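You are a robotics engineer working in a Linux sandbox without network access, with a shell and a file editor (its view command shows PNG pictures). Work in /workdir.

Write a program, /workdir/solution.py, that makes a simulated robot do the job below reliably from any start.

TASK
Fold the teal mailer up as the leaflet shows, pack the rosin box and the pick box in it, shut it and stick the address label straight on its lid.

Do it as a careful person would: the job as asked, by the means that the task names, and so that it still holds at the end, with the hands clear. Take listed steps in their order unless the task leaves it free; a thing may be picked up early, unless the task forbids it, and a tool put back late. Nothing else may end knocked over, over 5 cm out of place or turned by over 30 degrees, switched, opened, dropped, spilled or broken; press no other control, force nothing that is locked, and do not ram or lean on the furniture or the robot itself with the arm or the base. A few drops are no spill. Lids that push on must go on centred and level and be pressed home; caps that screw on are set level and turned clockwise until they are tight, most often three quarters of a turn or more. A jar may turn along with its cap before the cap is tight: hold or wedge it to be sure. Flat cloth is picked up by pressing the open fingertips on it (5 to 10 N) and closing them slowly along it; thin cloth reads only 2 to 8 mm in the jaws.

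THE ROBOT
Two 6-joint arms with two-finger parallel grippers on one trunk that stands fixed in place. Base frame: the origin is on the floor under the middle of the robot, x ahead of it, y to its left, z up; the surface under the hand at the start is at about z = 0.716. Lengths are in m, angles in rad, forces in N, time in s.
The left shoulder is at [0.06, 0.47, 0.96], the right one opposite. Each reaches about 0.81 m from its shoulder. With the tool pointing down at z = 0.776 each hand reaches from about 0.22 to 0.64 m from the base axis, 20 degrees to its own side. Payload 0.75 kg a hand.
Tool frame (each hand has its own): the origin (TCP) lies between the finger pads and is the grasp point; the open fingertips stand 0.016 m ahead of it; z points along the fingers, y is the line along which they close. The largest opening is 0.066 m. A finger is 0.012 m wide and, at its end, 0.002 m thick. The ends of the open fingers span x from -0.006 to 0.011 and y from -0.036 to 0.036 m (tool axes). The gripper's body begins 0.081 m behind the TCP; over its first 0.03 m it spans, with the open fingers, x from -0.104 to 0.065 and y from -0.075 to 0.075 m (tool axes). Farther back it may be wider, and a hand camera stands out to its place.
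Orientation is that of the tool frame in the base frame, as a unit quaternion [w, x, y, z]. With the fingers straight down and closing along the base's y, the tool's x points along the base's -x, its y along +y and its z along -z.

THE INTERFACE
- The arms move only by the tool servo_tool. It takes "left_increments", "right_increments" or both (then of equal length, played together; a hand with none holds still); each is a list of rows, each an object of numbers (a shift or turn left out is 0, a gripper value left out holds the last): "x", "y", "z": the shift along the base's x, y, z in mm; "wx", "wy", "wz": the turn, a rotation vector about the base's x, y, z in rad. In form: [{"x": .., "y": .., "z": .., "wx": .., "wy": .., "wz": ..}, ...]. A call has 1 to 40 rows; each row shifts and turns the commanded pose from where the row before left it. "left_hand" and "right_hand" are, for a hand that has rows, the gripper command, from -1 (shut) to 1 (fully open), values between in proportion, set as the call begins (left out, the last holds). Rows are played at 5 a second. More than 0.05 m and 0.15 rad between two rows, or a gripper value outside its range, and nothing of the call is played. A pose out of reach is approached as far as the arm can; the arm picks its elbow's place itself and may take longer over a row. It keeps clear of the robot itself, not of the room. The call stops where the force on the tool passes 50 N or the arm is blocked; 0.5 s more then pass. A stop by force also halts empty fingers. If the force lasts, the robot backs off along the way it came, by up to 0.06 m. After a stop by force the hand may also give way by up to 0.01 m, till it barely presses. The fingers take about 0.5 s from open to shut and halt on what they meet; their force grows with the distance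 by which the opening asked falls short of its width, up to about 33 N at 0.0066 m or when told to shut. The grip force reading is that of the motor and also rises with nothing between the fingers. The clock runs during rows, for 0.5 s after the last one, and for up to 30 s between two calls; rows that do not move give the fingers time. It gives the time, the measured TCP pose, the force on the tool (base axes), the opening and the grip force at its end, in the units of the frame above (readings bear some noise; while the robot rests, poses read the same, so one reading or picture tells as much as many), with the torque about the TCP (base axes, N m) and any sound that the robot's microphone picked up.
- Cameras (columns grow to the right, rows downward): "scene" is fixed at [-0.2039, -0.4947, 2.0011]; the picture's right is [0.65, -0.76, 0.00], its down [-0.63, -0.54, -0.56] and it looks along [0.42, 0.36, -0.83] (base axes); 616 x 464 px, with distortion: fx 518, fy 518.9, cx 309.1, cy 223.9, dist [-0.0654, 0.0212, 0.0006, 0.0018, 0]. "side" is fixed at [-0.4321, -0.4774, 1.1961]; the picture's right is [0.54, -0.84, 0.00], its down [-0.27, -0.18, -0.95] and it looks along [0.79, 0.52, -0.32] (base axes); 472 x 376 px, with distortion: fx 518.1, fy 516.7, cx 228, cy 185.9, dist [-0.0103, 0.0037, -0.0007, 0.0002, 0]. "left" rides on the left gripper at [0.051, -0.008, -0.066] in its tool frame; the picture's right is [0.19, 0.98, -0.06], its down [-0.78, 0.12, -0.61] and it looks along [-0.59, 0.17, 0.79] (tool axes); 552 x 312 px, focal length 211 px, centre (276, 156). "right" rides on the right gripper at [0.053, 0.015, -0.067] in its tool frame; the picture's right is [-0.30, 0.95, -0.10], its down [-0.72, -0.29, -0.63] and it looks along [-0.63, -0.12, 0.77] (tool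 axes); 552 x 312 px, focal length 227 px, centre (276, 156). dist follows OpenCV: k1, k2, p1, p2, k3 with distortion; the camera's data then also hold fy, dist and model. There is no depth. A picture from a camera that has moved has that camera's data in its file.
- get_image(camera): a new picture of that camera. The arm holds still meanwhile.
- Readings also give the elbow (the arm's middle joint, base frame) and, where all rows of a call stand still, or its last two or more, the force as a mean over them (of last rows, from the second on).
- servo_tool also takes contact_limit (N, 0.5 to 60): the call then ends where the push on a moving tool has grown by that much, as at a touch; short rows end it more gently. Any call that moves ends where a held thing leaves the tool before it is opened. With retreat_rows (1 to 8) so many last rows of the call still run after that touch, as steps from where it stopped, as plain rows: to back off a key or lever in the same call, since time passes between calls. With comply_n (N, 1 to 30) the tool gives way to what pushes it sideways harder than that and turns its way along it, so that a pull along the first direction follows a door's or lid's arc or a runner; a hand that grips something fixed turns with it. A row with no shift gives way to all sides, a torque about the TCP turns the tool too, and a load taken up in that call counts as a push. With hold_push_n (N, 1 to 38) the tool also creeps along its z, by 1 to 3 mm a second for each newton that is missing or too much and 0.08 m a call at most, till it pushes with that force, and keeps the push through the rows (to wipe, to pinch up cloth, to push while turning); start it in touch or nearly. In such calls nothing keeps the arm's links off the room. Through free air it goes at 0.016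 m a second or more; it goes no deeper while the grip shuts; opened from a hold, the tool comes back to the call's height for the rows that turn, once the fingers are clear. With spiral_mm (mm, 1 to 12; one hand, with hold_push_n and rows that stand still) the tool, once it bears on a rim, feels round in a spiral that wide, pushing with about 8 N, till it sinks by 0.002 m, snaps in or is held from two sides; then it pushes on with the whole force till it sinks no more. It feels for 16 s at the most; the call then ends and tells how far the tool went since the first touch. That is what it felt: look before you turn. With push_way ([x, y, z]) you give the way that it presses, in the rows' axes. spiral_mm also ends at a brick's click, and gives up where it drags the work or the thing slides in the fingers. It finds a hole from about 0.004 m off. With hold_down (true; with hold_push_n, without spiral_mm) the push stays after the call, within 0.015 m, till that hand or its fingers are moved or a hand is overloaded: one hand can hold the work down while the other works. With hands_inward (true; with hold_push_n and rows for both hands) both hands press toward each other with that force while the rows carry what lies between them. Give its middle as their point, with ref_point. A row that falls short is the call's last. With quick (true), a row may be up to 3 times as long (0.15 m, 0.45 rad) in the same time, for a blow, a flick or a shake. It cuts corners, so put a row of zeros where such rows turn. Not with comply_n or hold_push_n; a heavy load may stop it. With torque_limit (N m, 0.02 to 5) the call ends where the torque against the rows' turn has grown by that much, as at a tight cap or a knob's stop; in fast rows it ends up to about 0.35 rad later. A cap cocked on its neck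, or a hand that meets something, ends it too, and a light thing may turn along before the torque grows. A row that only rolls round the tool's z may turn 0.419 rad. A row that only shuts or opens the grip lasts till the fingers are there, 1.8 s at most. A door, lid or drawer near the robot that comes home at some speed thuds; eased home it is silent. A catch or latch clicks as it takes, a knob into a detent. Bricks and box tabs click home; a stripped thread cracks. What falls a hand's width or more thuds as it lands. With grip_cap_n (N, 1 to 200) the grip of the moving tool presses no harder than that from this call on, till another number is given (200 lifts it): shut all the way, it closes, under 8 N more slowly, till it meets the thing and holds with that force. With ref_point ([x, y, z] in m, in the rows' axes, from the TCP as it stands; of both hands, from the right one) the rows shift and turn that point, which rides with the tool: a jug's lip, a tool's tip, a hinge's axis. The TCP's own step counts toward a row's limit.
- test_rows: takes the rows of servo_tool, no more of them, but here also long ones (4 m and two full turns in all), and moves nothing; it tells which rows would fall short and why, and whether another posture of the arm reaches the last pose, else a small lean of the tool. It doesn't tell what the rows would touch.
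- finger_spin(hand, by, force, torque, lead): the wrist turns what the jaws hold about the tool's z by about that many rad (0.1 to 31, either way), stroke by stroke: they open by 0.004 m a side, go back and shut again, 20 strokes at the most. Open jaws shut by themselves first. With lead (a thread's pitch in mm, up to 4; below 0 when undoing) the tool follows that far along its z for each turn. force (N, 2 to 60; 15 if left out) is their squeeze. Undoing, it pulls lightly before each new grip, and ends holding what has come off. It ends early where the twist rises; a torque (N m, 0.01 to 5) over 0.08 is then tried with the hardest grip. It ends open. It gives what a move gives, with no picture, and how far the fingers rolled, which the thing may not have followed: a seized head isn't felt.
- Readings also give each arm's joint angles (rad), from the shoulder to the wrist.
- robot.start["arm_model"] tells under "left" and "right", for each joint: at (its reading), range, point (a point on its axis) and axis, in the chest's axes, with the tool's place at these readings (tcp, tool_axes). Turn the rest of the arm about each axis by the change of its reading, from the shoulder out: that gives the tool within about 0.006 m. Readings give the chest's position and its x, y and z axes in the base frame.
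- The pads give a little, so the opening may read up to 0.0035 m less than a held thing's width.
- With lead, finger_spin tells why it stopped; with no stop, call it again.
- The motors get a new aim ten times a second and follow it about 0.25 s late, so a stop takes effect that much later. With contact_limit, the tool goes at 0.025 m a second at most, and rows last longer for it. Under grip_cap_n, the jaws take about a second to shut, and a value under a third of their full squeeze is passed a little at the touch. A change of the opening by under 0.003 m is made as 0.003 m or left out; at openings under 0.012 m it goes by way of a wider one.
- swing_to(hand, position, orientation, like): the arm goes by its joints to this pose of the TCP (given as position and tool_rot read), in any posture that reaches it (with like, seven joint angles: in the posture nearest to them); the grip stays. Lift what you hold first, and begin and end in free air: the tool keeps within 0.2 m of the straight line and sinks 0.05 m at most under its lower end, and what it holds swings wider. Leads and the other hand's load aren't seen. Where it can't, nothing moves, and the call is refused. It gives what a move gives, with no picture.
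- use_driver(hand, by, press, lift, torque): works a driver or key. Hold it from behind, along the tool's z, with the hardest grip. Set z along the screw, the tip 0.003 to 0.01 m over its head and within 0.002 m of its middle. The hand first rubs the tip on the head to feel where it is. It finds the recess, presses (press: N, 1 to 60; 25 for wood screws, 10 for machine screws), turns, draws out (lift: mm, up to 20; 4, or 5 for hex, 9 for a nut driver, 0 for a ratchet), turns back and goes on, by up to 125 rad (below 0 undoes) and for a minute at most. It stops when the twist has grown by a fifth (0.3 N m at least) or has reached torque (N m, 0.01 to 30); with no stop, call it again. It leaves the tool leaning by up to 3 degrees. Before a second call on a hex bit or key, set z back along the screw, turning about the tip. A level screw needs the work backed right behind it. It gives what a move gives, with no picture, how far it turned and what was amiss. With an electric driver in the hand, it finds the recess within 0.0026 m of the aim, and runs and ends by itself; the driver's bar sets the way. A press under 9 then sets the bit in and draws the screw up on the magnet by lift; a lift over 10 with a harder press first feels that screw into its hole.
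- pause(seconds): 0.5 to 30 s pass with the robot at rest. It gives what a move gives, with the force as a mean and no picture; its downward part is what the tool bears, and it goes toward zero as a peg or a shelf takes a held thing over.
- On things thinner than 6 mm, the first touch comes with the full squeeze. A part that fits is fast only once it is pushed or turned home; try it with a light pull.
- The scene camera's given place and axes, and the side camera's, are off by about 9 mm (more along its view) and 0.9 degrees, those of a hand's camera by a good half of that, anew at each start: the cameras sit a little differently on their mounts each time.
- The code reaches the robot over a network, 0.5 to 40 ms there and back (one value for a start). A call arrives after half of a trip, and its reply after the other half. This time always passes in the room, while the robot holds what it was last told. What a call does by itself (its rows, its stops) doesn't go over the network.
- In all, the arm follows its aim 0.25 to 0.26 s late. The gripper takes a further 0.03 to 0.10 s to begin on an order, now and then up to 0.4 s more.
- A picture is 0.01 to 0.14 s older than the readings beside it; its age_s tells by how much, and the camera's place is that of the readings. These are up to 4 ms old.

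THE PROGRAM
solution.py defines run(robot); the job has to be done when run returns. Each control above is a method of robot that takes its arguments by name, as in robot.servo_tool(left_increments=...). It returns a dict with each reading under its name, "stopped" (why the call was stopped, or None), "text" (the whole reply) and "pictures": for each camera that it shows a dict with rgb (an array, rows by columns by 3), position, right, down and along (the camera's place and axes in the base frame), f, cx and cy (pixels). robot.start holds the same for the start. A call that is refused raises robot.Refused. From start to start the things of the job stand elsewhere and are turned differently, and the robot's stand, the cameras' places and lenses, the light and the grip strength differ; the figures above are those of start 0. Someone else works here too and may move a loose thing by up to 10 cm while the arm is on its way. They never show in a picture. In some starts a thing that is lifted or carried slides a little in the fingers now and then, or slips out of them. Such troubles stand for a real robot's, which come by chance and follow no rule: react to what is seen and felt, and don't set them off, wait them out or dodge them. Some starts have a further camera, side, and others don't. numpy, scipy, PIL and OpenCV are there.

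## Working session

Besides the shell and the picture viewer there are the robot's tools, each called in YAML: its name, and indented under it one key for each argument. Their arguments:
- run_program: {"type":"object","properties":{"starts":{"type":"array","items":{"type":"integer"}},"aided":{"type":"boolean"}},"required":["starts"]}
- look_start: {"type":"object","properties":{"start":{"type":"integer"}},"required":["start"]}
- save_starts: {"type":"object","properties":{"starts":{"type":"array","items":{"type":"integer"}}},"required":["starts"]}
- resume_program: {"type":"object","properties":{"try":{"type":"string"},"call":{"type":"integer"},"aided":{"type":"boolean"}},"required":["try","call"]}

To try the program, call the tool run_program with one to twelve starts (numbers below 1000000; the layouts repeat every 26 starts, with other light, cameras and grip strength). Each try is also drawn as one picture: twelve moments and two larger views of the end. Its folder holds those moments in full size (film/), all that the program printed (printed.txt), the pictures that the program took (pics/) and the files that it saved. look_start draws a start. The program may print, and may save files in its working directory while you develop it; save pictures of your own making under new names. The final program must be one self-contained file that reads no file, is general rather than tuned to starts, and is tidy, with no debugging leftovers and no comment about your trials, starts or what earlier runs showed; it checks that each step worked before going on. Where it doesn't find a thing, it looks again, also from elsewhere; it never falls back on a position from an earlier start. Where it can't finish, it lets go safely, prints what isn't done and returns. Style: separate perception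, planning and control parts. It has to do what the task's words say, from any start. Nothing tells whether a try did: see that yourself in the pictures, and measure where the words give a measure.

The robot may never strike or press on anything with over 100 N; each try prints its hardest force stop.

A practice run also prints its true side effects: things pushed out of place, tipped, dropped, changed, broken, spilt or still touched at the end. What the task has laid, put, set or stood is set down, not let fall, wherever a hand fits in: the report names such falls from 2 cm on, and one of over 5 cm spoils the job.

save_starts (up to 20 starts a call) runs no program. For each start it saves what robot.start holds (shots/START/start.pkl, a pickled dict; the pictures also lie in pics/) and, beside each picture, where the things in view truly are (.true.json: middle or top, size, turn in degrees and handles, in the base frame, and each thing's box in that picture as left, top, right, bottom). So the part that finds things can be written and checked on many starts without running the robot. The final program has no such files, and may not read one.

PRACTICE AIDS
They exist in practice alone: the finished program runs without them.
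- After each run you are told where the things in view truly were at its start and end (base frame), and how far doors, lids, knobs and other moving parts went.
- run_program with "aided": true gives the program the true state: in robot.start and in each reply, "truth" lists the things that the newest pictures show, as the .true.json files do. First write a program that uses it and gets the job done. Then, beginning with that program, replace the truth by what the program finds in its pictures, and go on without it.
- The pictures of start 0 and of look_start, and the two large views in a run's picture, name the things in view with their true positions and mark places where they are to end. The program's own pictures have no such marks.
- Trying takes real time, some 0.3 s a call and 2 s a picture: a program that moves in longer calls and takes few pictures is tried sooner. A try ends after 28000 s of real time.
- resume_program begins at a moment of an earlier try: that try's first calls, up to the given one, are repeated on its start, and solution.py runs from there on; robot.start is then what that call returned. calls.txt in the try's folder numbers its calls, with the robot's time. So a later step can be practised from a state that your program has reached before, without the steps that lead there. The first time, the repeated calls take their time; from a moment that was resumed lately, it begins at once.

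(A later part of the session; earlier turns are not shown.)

```bash
cd /workdir && ls -la . src dev && wc -l src/*.py dev/*.py
```

```text
.:
total 204
drwxr-xr-x 10 agent agent   4096 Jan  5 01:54 .
drwxr-xr-x 22 root  root    4096 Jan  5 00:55 ..
drwxr-xr-x  2 agent agent   4096 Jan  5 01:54 __pycache__
drwxr-xr-x  2 agent agent   4096 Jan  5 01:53 dev
drwxr-xr-x  2 agent agent   4096 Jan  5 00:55 pics
drwxr-xr-x 18 agent agent   4096 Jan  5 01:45 runs
drwxr-xr-x 34 agent agent   4096 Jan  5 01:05 shots
-rw-r--r--  1 agent agent 160553 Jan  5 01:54 solution.py
drwxr-xr-x  2 agent agent   4096 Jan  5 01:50 src
drwxr-xr-x  3 agent agent   4096 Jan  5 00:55 start0
drwxr-xr-x  2 agent agent   4096 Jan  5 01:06 v

dev:
total 1460
drwxr-xr-x  2 agent agent    4096 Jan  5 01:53 .
drwxr-xr-x 10 agent agent    4096 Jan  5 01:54 ..
-rw-r--r--  1 agent agent    1850 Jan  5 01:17 an1.py
-rw-r--r--  1 agent agent    1619 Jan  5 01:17 an2.py
-rw-r--r--  1 agent agent    1961 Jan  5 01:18 an3.py
-rw-r--r--  1 agent agent    1636 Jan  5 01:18 an4.py
-rw-r--r--  1 agent agent    3467 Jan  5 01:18 an5.py
-rw-r--r--  1 agent agent     797 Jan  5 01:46 an6.py
-rw-r--r--  1 agent agent    1092 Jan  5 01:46 an7.py
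-rwxr-xr-x  1 agent agent     483 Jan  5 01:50 b.sh
-rwxr-xr-x  1 agent agent     379 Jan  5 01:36 build.sh
-rw-r--r--  1 agent agent     635 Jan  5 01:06 cam.py
-rw-r--r--  1 agent agent    1053 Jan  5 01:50 common.py
-rw-r--r--  1 agent agent    6791 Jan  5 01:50 devlib.py
-rw-r--r--  1 agent agent    2499 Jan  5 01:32 dry.py
-rw-r--r--  1 agent agent      30 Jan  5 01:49 e0.py
-rw-r--r--  1 agent agent    1238 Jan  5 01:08 e1.py
-rw-r--r--  1 agent agent    1573 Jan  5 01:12 e2.py
-rw-r--r--  1 agent agent     442 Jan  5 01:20 e3.py
-rw-r--r--  1 agent agent     686 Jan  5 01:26 e4.py
-rw-r--r--  1 agent agent    1233 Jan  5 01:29 e5.py
-rw-r--r--  1 agent agent    1523 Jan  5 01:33 e6.py
-rw-r--r--  1 agent agent     994 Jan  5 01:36 e7.py
-rw-r--r--  1 agent agent     970 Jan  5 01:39 e8.py
-rw-r--r--  1 agent agent    1080 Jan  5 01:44 e9.py
-rw-r--r--  1 agent agent     497 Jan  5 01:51 ed.py
-rw-r--r--  1 agent agent    3998 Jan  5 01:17 fit0.py
-rw-r--r--  1 agent agent    1321 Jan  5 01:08 geo.py
-rw-r--r--  1 agent agent    1679 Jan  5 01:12 kin.py
-rw-r--r--  1 agent agent     187 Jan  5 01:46 lib.py
-rw-r--r--  1 agent agent     860 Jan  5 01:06 mont.py
-rw-r--r--  1 agent agent 1315583 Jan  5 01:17 obs.pkl
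-rw-r--r--  1 agent agent     917 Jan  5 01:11 rect.py
-rwxr-xr-x  1 agent agent     423 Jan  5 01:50 s.sh
-rwxr-xr-x  1 agent agent     344 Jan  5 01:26 show.sh
-rw-r--r--  1 agent agent   16965 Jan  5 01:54 sim.py
-rw-r--r--  1 agent agent     842 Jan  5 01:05 starts.py
-rwxr-xr-x  1 agent agent     110 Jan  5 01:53 v.sh
-rw-r--r--  1 agent agent    2504 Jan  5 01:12 xlib.py

src:
total 64
drwxr-xr-x  2 agent agent  4096 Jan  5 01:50 .
drwxr-xr-x 10 agent agent  4096 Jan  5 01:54 ..
-rw-r--r--  1 agent agent  2318 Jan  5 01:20 a_geometry.py
-rw-r--r--  1 agent agent  6832 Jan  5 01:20 b_models.py
-rw-r--r--  1 agent agent 17308 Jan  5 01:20 c_perception.py
-rw-r--r--  1 agent agent  8763 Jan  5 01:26 d_control.py
-rw-r--r--  1 agent agent  1615 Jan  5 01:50 e_planning.py
-rw-r--r--  1 agent agent  8028 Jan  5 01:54 f_job.py
    80 src/a_geometry.py
   151 src/b_models.py
   351 src/c_perception.py
   171 src/d_control.py
    38 src/e_planning.py
   145 src/f_job.py
    27 dev/an1.py
    24 dev/an2.py
    24 dev/an3.py
    23 dev/an4.py
    49 dev/an5.py
    10 dev/an6.py
    17 dev/an7.py
    14 dev/cam.py
    20 dev/common.py
    97 dev/devlib.py
    33 dev/dry.py
     1 dev/e0.py
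    16 dev/e1.py
    27 dev/e2.py
     8 dev/e3.py
    13 dev/e4.py
    22 dev/e5.py
    28 dev/e6.py
    16 dev/e7.py
    19 dev/e8.py
    17 dev/e9.py
     9 dev/ed.py
    56 dev/fit0.py
    22 dev/geo.py
    30 dev/kin.py
     3 dev/lib.py
    18 dev/mont.py
    15 dev/rect.py
   183 dev/sim.py
    18 dev/starts.py
    46 dev/xlib.py
  1841 total
```

```bash
cd /workdir && cat src/a_geometry.py src/b_models.py src/d_control.py src/e_planning.py
```

```text
"""Fold a roll-end mailer, pack two small boxes in it, shut it and label it.

Parts: geometry and models, perception, control, planning, and the job itself.
Lengths are in metres and angles in radians unless a name says otherwise.
"""
import cv2
import numpy as np
from scipy.ndimage import gaussian_filter1d, map_coordinates

MM = 1e-3
DEG = np.pi / 180
HANDS = ("left", "right")
EX, EY, EZ = np.eye(3)


# ======================================================================================
# Geometry
# ======================================================================================

def unit(v):
    v = np.asarray(v, float)
    return v / (np.linalg.norm(v, axis=-1, keepdims=True) + 1e-12)


def cross(a, b):
    a, b = np.asarray(a, float), np.asarray(b, float)
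    return a[..., [1, 2, 0]] * b[..., [2, 0, 1]] - a[..., [2, 0, 1]] * b[..., [1, 2, 0]]


def rotation(vector):
    return cv2.Rodrigues(np.asarray(vector, float))[0]


def rotation_vector(matrix):
    skew = 0.5 * np.array([matrix[2, 1] - matrix[1, 2], matrix[0, 2] - matrix[2, 0],
                           matrix[1, 0] - matrix[0, 1]])
    if np.trace(matrix) > 3 - 1e-6:
        return skew
    return cv2.Rodrigues(np.ascontiguousarray(matrix))[0].ravel()


def wrap(angle, period=2 * np.pi):
    return (angle + period / 2) % period - period / 2


class Pose:
    """A rigid transform: position p and rotation matrix R."""

    def __init__(self, p=(0, 0, 0), R=None):
        self.p = np.array(p, float)
        self.R = np.eye(3) if R is None else R

    def __mul__(self, other):
        return Pose(self.p + self.R @ other.p, self.R @ other.R)

    def __call__(self, points):
        return np.asarray(points) @ self.R.T + self.p

    def inverse(self):
        return Pose(-self.R.T @ self.p, self.R.T)

    def shifted(self, shift):
        return Pose(self.p + shift, self.R)

    def nudged(self, twist):
        return Pose(self.p + twist[:3], rotation(twist[3:]) @ self.R)

    def twist_to(self, other):
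        return np.r_[other.p - self.p, rotation_vector(other.R @ self.R.T)]

    @property
    def yaw(self):
        return np.arctan2(self.R[1, 0], self.R[0, 0])

    @staticmethod
    def about(point, axis, angle):
        R = rotation(np.asarray(axis, float) * angle)
        return Pose(point - R @ point, R)


# ======================================================================================
# Models: the arm, the fingers and the mailer's die cut
# ======================================================================================

TIP = Pose([2.8 * MM, 0, 16 * MM])      # middle of the fingertips in the tool frame
FULL_OPENING = 66 * MM


def read_tool(reading, hand):
    w, *v = reading[hand + "_tool_rot"]
    return Pose(reading[hand + "_position"], rotation(2 * np.arctan2(np.linalg.norm(v), w) * unit(v)))


class Kinematics:
    """One arm's nominal kinematics, from the model that the robot gives."""

    def __init__(self, start, hand):
        model = start["arm_model"][hand]
        chest = Pose(start["chest position"], np.array(start["chest axes"]).T)
        self.hand = hand
        self.used = [i for i, axis in enumerate(model["axis"]) if any(axis)]
        self.rest = np.array(model["at"])[self.used]
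        self.limits = np.array(model["range"])[self.used]
        self.points = chest(np.array(model["point"])[self.used])
        self.axes = unit(np.array(model["axis"])[self.used] @ chest.R.T)
        u, _, vt = np.linalg.svd(np.array(model["tool_axes"]).T)
        self.tool = chest * Pose(model["tcp"], u @ vt)

    def chain(self, q):
        """The tool's pose, and a point on and the direction of each joint's axis."""
        R, shift = np.eye(3), np.zeros(3)
        points, axes = np.empty((6, 3)), np.empty((6, 3))
        for i in range(6):
            points[i], axes[i] = R @ self.points[i] + shift, R @ self.axes[i]
            R = R @ rotation(self.axes[i] * (q[i] - self.rest[i]))
            shift = points[i] - R @ self.points[i]
        return Pose(shift, R) * self.tool, points, axes

    def forward(self, q):
        return self.chain(q)[0]

    def jacobian(self, q, at=None):
        tool, points, axes = self.chain(q)
        return np.vstack([cross(axes, (tool.p if at is None else at) - points).T, axes.T])

    def inverse(self, pose, seed):
        """Joint angles near the seed that give the pose, or None."""
        q = np.array(seed, float)
        for _ in range(40):
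            tool, points, axes = self.chain(q)
            error = tool.twist_to(pose)
            if np.abs(error).max() < 2e-5:
                return q
            J = np.vstack([cross(axes, tool.p - points).T, axes.T])
            step = np.linalg.solve(J.T @ J + 1e-6 * np.eye(6), J.T @ error)
            q += step * min(1, 0.4 / np.abs(step).max())
            q[2] = max(q[2], 0.23)
        return None

    def read(self, reading):
        """Joint angles, sharpened by the more finely given tool position."""
        q = np.array(reading[self.hand + "_joint angles"])[self.used]
        J = self.jacobian(q)[:3]
        error = reading[self.hand + "_position"] - self.forward(q).p
        return q + J.T @ np.linalg.solve(J @ J.T + 0.01 * np.eye(3), error)

    def gravity(self, q):
        """Rough torque of the arm's own weight on each joint."""
        tool, points, axes = self.chain(q)
        forearm = points[4] - points[2]
        lumps = ((0.80, points[1] + 0.7 * (points[2] - points[1]), 2),
                 (0.32, points[2] + 0.35 * forearm, 3), (0.41, points[2] + 0.83 * forearm, 4),
                 (0.12, tool([0, 0, -0.155]), 5), (0.60, tool([-0.02, 0, -0.095]), 6))
        torque = np.zeros(6)
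        for mass, at, joints in lumps:
            lever = at - points[:joints]
            torque[:joints] += 9.81 * mass * (lever[:, 0] * axes[:joints, 1] - lever[:, 1] * axes[:joints, 0])
        return torque


def finger_outline(opening):
    """Points, tangents and outward directions of the fingers' edges, in the tool frame."""
    rows = []
    for side in (1, -1):
        y = opening / 2 - 0.18 * MM
        for back in np.arange(3, 36, 2) * MM:
            z = 16 * MM - back
            rows.append(([-2.17 * MM - 0.343 * back, side * (y + 0.089 * back), z],
                         [-0.343, side * 0.089, -1], [-1, 0, 0]))
            rows.append(([7.8 * MM + 0.202 * back, side * (y + 0.88 * MM + 0.429 * back), z],
                         [0.202, side * 0.429, -1], [1, side, 0.3]))
        rows += [([x, side * y, 16 * MM], [1, 0, 0], [0, 0, 1]) for x in np.linspace(0, 5.8, 6) * MM]
    return tuple(np.array(column, float) for column in zip(*rows))


# The mailer's frame: origin in the middle of its floor, in the card's middle plane;
# x to its right, y toward the lid, z up. The die cut is given in millimetres.
CARD = 3 * MM


class Panel:
    def __init__(self, parent, pivot, axis, outline):
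        outline = np.array(outline, float)
        if cv2.contourArea(outline.astype(np.float32), oriented=True) < 0:
            outline = outline[::-1]
        self.parent = parent
        self.pivot = np.r_[pivot, 0] * MM
        self.axis = np.asarray(axis, float)
        self.outline = np.c_[outline, np.zeros(len(outline))] * MM


def die_cut():
    def both_sides(half):
        return half + [(-x, y) for x, y in half[::-1]]

    panels = {
        "floor": Panel(None, (0, 0), EX, both_sides([(93.2, -54), (93.2, 54)])),
        "front": Panel("floor", (0, -54), -EX, both_sides([(90, -116.3), (90, -54)])),
        "back": Panel("floor", (0, 54), EX, both_sides([(90, 54), (90, 117)])),
        "lid": Panel("back", (0, 117), EX, both_sides([(82, 117), (82, 221.7)])),
        "tuck": Panel("lid", (0, 221.7), EX,
                      both_sides([(77.6, 221.7), (77, 256), (74.5, 266), (68, 274), (58, 277.3)])),
    }
    ear = [(90, 57), (134, 57), (138, 61), (138, 98.5), (113.5, 113), (90, 114.5)]
    for side, sign in (("left", -1), ("right", 1)):
        for name, parent, outline in (
                ("front ear", "front", [(x, -y) for x, y in ear]),
                ("back ear", "back", ear),
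                ("outer", "floor", [(93.2, -55.3), (156.2, -55.3), (156.2, 55.3), (93.2, 55.3)]),
                ("top", side + " outer", [(156.2, -51.5), (163.2, -51.2), (163.2, 51.2), (156.2, 51.5)]),
                ("inner", side + " top", [(163.2, -51.2), (222, -48.3), (222, 48.3), (163.2, 51.2)]),
                ("wing", "lid", [(82, 119), (93, 121), (105, 128), (115, 137), (134.3, 163),
                                 (134.3, 196), (82, 213)])):
            panels[f"{side} {name}"] = Panel(parent, (sign * outline[0][0], 0), -sign * EY,
                                             [(sign * x, y) for x, y in outline])
    return panels


PANELS = die_cut()
CREASES = [name for name in PANELS if name != "floor"]


def panel_poses(floor, angles):
    """Where each panel's flat coordinates go for these crease angles."""
    poses = {"floor": floor}
    for name in CREASES:
        panel = PANELS[name]
        poses[name] = poses[panel.parent] * Pose.about(panel.pivot, panel.axis, angles.get(name, 0.0))
    return poses


# ======================================================================================
# Control
# ======================================================================================

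class Trouble(Exception):
    """A step cannot be done or did not work."""


class Servo:
    """Learns how far one soft arm rests from its command, so that commands can lead by that much.

    Its unknowns: the error of the command as booked here (6), and each joint's friction (6) and sag (6).
    """

    STIFFNESS = np.array([100, 265, 227, 78, 37, 10.0])

    def __init__(self, arm, q):
        self.arm = arm
        self.state = np.r_[np.zeros(6), 3, 19, 10, 5, 5, 6, 0, 3.7, 1.5, 16, 3, 0] * 1e-3
        self.cov = np.diag(np.square(np.r_[np.zeros(6), 2, 6, 4, 2, 2, 2, 0.1, 0.7, 1.5, 8, 8, 20] * 1e-3))
        self.way = np.zeros(6)
        self.rebook(q)

    def rebook(self, q):
        """Guess the robot's own command anew, after it has set it by itself."""
        self.command = self.arm.forward(q + self.lead(q, self.way))
        self.state[:6] = 0
        self.cov[:6] = 0
        self.cov[:, :6] = 0
        self.cov[:6, :6] = np.diag([0.012] * 3 + [0.04] * 3) ** 2

    @staticmethod
    def loaded(weight):
        """The friction of the two big joints grows with the weight that they bear."""
        return np.r_[1, 0.4 + 0.6 * abs(weight[1]) / 7, 0.6 + 0.4 * abs(weight[2]) / 3, 1, 1, 1]

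    def lead(self, q, way):
        weight = self.arm.gravity(q)
        return self.state[6:12] * self.loaded(weight) * way - self.state[12:] * weight

    def learn(self, q, settled):
        """Update from where the arm came to rest in free air; settled marks joints that kept one way."""
        aim = self.arm.inverse(self.command, q)
        if aim is None:
            return
        weight = self.arm.gravity(q)
        to_joints = np.linalg.pinv(self.arm.jacobian(aim), 1e-3)
        slopes = np.c_[-to_joints[:, :3], -to_joints[:, 3:] @ self.command.R,
                       np.diag(self.way * self.loaded(weight)), -np.diag(weight)]
        noise = np.where(settled, [0.002, 0.003, 0.004, 0.005, 0.005, 0.005], self.state[6:12] + 0.005)
        surprise = aim - q - slopes @ self.state
        self.cov += np.diag(np.square(np.r_[[0.1] * 3, [0.2] * 3, [0.15] * 6, 0, 0.03, 0.08, 0.5, 0.5, 1] * 1e-3))
        expected = slopes @ self.cov @ slopes.T
        noise = noise ** 2 * np.maximum(1, surprise ** 2 / (np.diag(expected) + noise ** 2) / 3)
        gain = self.cov @ slopes.T @ np.linalg.inv(expected + np.diag(noise))
        self.state += gain @ surprise
        self.cov -= gain @ slopes @ self.cov
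        self.command = self.command.nudged(np.r_[self.state[:3], self.command.R @ self.state[3:6]])
        self.state[:6] = 0


class Arms:
    """Moves the fingertips along paths given in the world's frame."""

    def __init__(self, robot, world):
        self.robot, self.world = robot, world
        self.reading = robot.start
        self.servos = {hand: Servo(world.arms[hand], world.joints[hand]) for hand in HANDS}
        self.push = {hand: np.zeros(3) for hand in HANDS}
        self.heard = ""

    def look(self, camera):
        view = View(camera, self.robot.get_image(camera=camera)["pictures"][camera])
        self.world.place(view)
        return view

    def _call(self, **arguments):
        self.reading = self.robot.servo_tool(**arguments)
        self.world.follow(self.reading)
        self.heard += self.reading["text"]
        return not self.reading["stopped"] and "out of reach" not in self.reading["text"]

    def joint_path(self, hand, tips, seed=None):
        """True joint angles for each fingertip pose, or None if one is out of reach."""
        arm, to_base, from_tip = self.world.arms[hand], self.world.base(hand).inverse(), TIP.inverse()
        path = [self.world.true_joints(hand) if seed is None else seed]
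        for tip in tips:
            path.append(arm.inverse(to_base * tip * from_tip, path[-1]))
            if path[-1] is None:
                return None

    def _rows(self, hand, tips, pushes):
        """Rows that lead the soft joints so that the fingertips follow the poses and give the pushes."""
        world, servo, arm = self.world, self.servos[hand], self.world.arms[hand]
        path = self.joint_path(hand, tips)
        if path is None:
            raise Trouble(f"the {hand} hand cannot reach where it has to go")
        rows, travel = [], world.travel[hand]
        for before, true, push in zip(path, path[1:], pushes):
            load = arm.jacobian(true)[:3].T @ push / servo.STIFFNESS
            more_load = arm.jacobian(true)[:3].T @ (push - self.push[hand]) / servo.STIFFNESS
            servo.way = np.clip(servo.way + (true - before + more_load) / 0.0015, -1, 1)
            travel = np.clip(travel + (true - before) / 0.0015, -1, 1)
            q = true - world.joint_error(hand, true, travel)
            command = arm.forward(q + servo.lead(q, servo.way) + load)
            step = servo.command.twist_to(command)
            step /= max(1, np.linalg.norm(step[:3]) / 0.049, np.linalg.norm(step[3:]) / 0.148)
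            servo.command, self.push[hand] = servo.command.nudged(step), push
            rows.append(dict(zip(("x", "y", "z", "wx", "wy", "wz"), np.r_[step[:3] / MM, step[3:]].tolist())))
        last = np.diff(path[-6:], axis=0)
        return rows, np.all(last * servo.way > -1e-4, axis=0) & (np.abs(last.sum(axis=0)) > 0.006)

    def move(self, paths, speed=0.12, push=None, grip=None, free=False, **options):
        """Take each hand through its list of fingertip poses, the lists in step with each other.

        push: the force that a hand is to exert (one for the path, or one for each pose);
        grip: its opening; free: nothing is touched, so the servo may learn from the move.
        """
        paths = {hand: [path] if isinstance(path, Pose) else list(path) for hand, path in paths.items()}
        count = max(map(len, paths.values()))
        corners, forces = {}, {}
        for hand, path in paths.items():
            corners[hand] = [self.world.tip(hand)] + path + path[-1:] * (count - len(path))
            wanted = np.broadcast_to((push or {}).get(hand, np.zeros(3)), (count, 3))
            forces[hand] = np.vstack([self.push[hand], wanted])
        tips, pushes = {hand: [] for hand in paths}, {hand: [] for hand in paths}
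        for i in range(count):
            twists = {hand: corners[hand][i].twist_to(corners[hand][i + 1]) for hand in paths}
            steps = int(max(max(np.linalg.norm(t[:3]) / (0.2 * speed), np.linalg.norm(t[3:]) / 0.11)
                            for t in twists.values())) + 1
            shares = list(np.arange(1, steps + 1) / steps)
            if i == count - 1:
                shares[-1:] = [1 - 0.4 / steps, 1 - 0.1 / steps, 1]
            for hand in paths:
                tips[hand] += [corners[hand][i].nudged(twists[hand] * s) for s in shares]
                pushes[hand] += [forces[hand][i] * (1 - s) + forces[hand][i + 1] * s for s in shares]
        plans = {hand: self._rows(hand, tips[hand], pushes[hand]) for hand in paths}
        options.update({hand + "_hand": float(np.clip(2 * width / FULL_OPENING - 1, -1, 1))
                        for hand, width in (grip or {}).items()})
        total = len(next(iter(tips.values())))
        for first in range(0, total, 40):
            rows = {hand + "_increments": plan[0][first:first + 40] for hand, plan in plans.items()}
            if not self._call(**rows, **options):
                for hand in paths:
                    self.servos[hand].rebook(self.world.joints[hand])
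                    self.push[hand] = np.zeros(3)
                return False
        if free:
            for hand, (_, settled) in plans.items():
                self.servos[hand].learn(self.world.joints[hand], settled)
        return True

    def reach(self, paths, within=1.5 * MM, **options):
        """A move through free air, corrected until the fingertips are where they should be."""
        done = self.move(paths, free=True, **options)
        goals = {hand: path if isinstance(path, Pose) else path[-1] for hand, path in paths.items()}
        for _ in range(3):
            off = {hand: goal for hand, goal in goals.items()
                   if np.linalg.norm(goal.p - self.world.tip(hand).p) > within}
            if not off:
                return True
            done = self.move(off, speed=0.06, free=True)
        return done

    def grip(self, hand, width, **options):
        self._call(**{hand + "_increments": [{"x": 0.0}] * 3,
                      hand + "_hand": float(np.clip(2 * width / FULL_OPENING - 1, -1, 1))}, **options)
        return self.world.opening[hand]


# ======================================================================================
# Planning
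# ======================================================================================

SIDE = {"left": -1, "right": 1}
OTHER = {"left": "right", "right": "left"}


class Place:
    """A fingertip pose in the mailer's frame, written for the right hand (mm, degrees).

    The left hand takes the mirror image. Upright, the fingers close along y, with the camera
    outward; twist turns the camera toward the front; then the hand leans outward by out and
    toward the front by fore. The point lies aside of the fingers' middle along their closing
    line: +33 is the far finger's tip when fully open.
    """

    def __init__(self, x, y, z, out=0.0, fore=0.0, twist=0.0, aside=0.0):
        self.values = dict(x=x, y=y, z=z, out=out, fore=fore, twist=twist, aside=aside)

    def but(self, **changes):
        return Place(**{**self.values, **changes})

    def moved(self, **changes):
        return self.but(**{key: self.values[key] + change for key, change in changes.items()})

    def pose(self, hand):
        x, y, z, out, fore, twist, aside = self.values.values()
        turn = rotation(EX * fore * DEG) @ rotation(EY * out * DEG) @ rotation(-EZ * twist * DEG)
        mirror = np.array([SIDE[hand], 1, 1])
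        camera, fingers = mirror * turn[:, 0], -mirror * turn[:, 2]
        return Pose(mirror * ([x, y, z] - aside * turn[:, 1]) * MM, np.c_[camera, cross(fingers, camera), fingers])


def polar(radius, degrees):
    return radius * np.array([np.cos(degrees * DEG), np.sin(degrees * DEG)])
```

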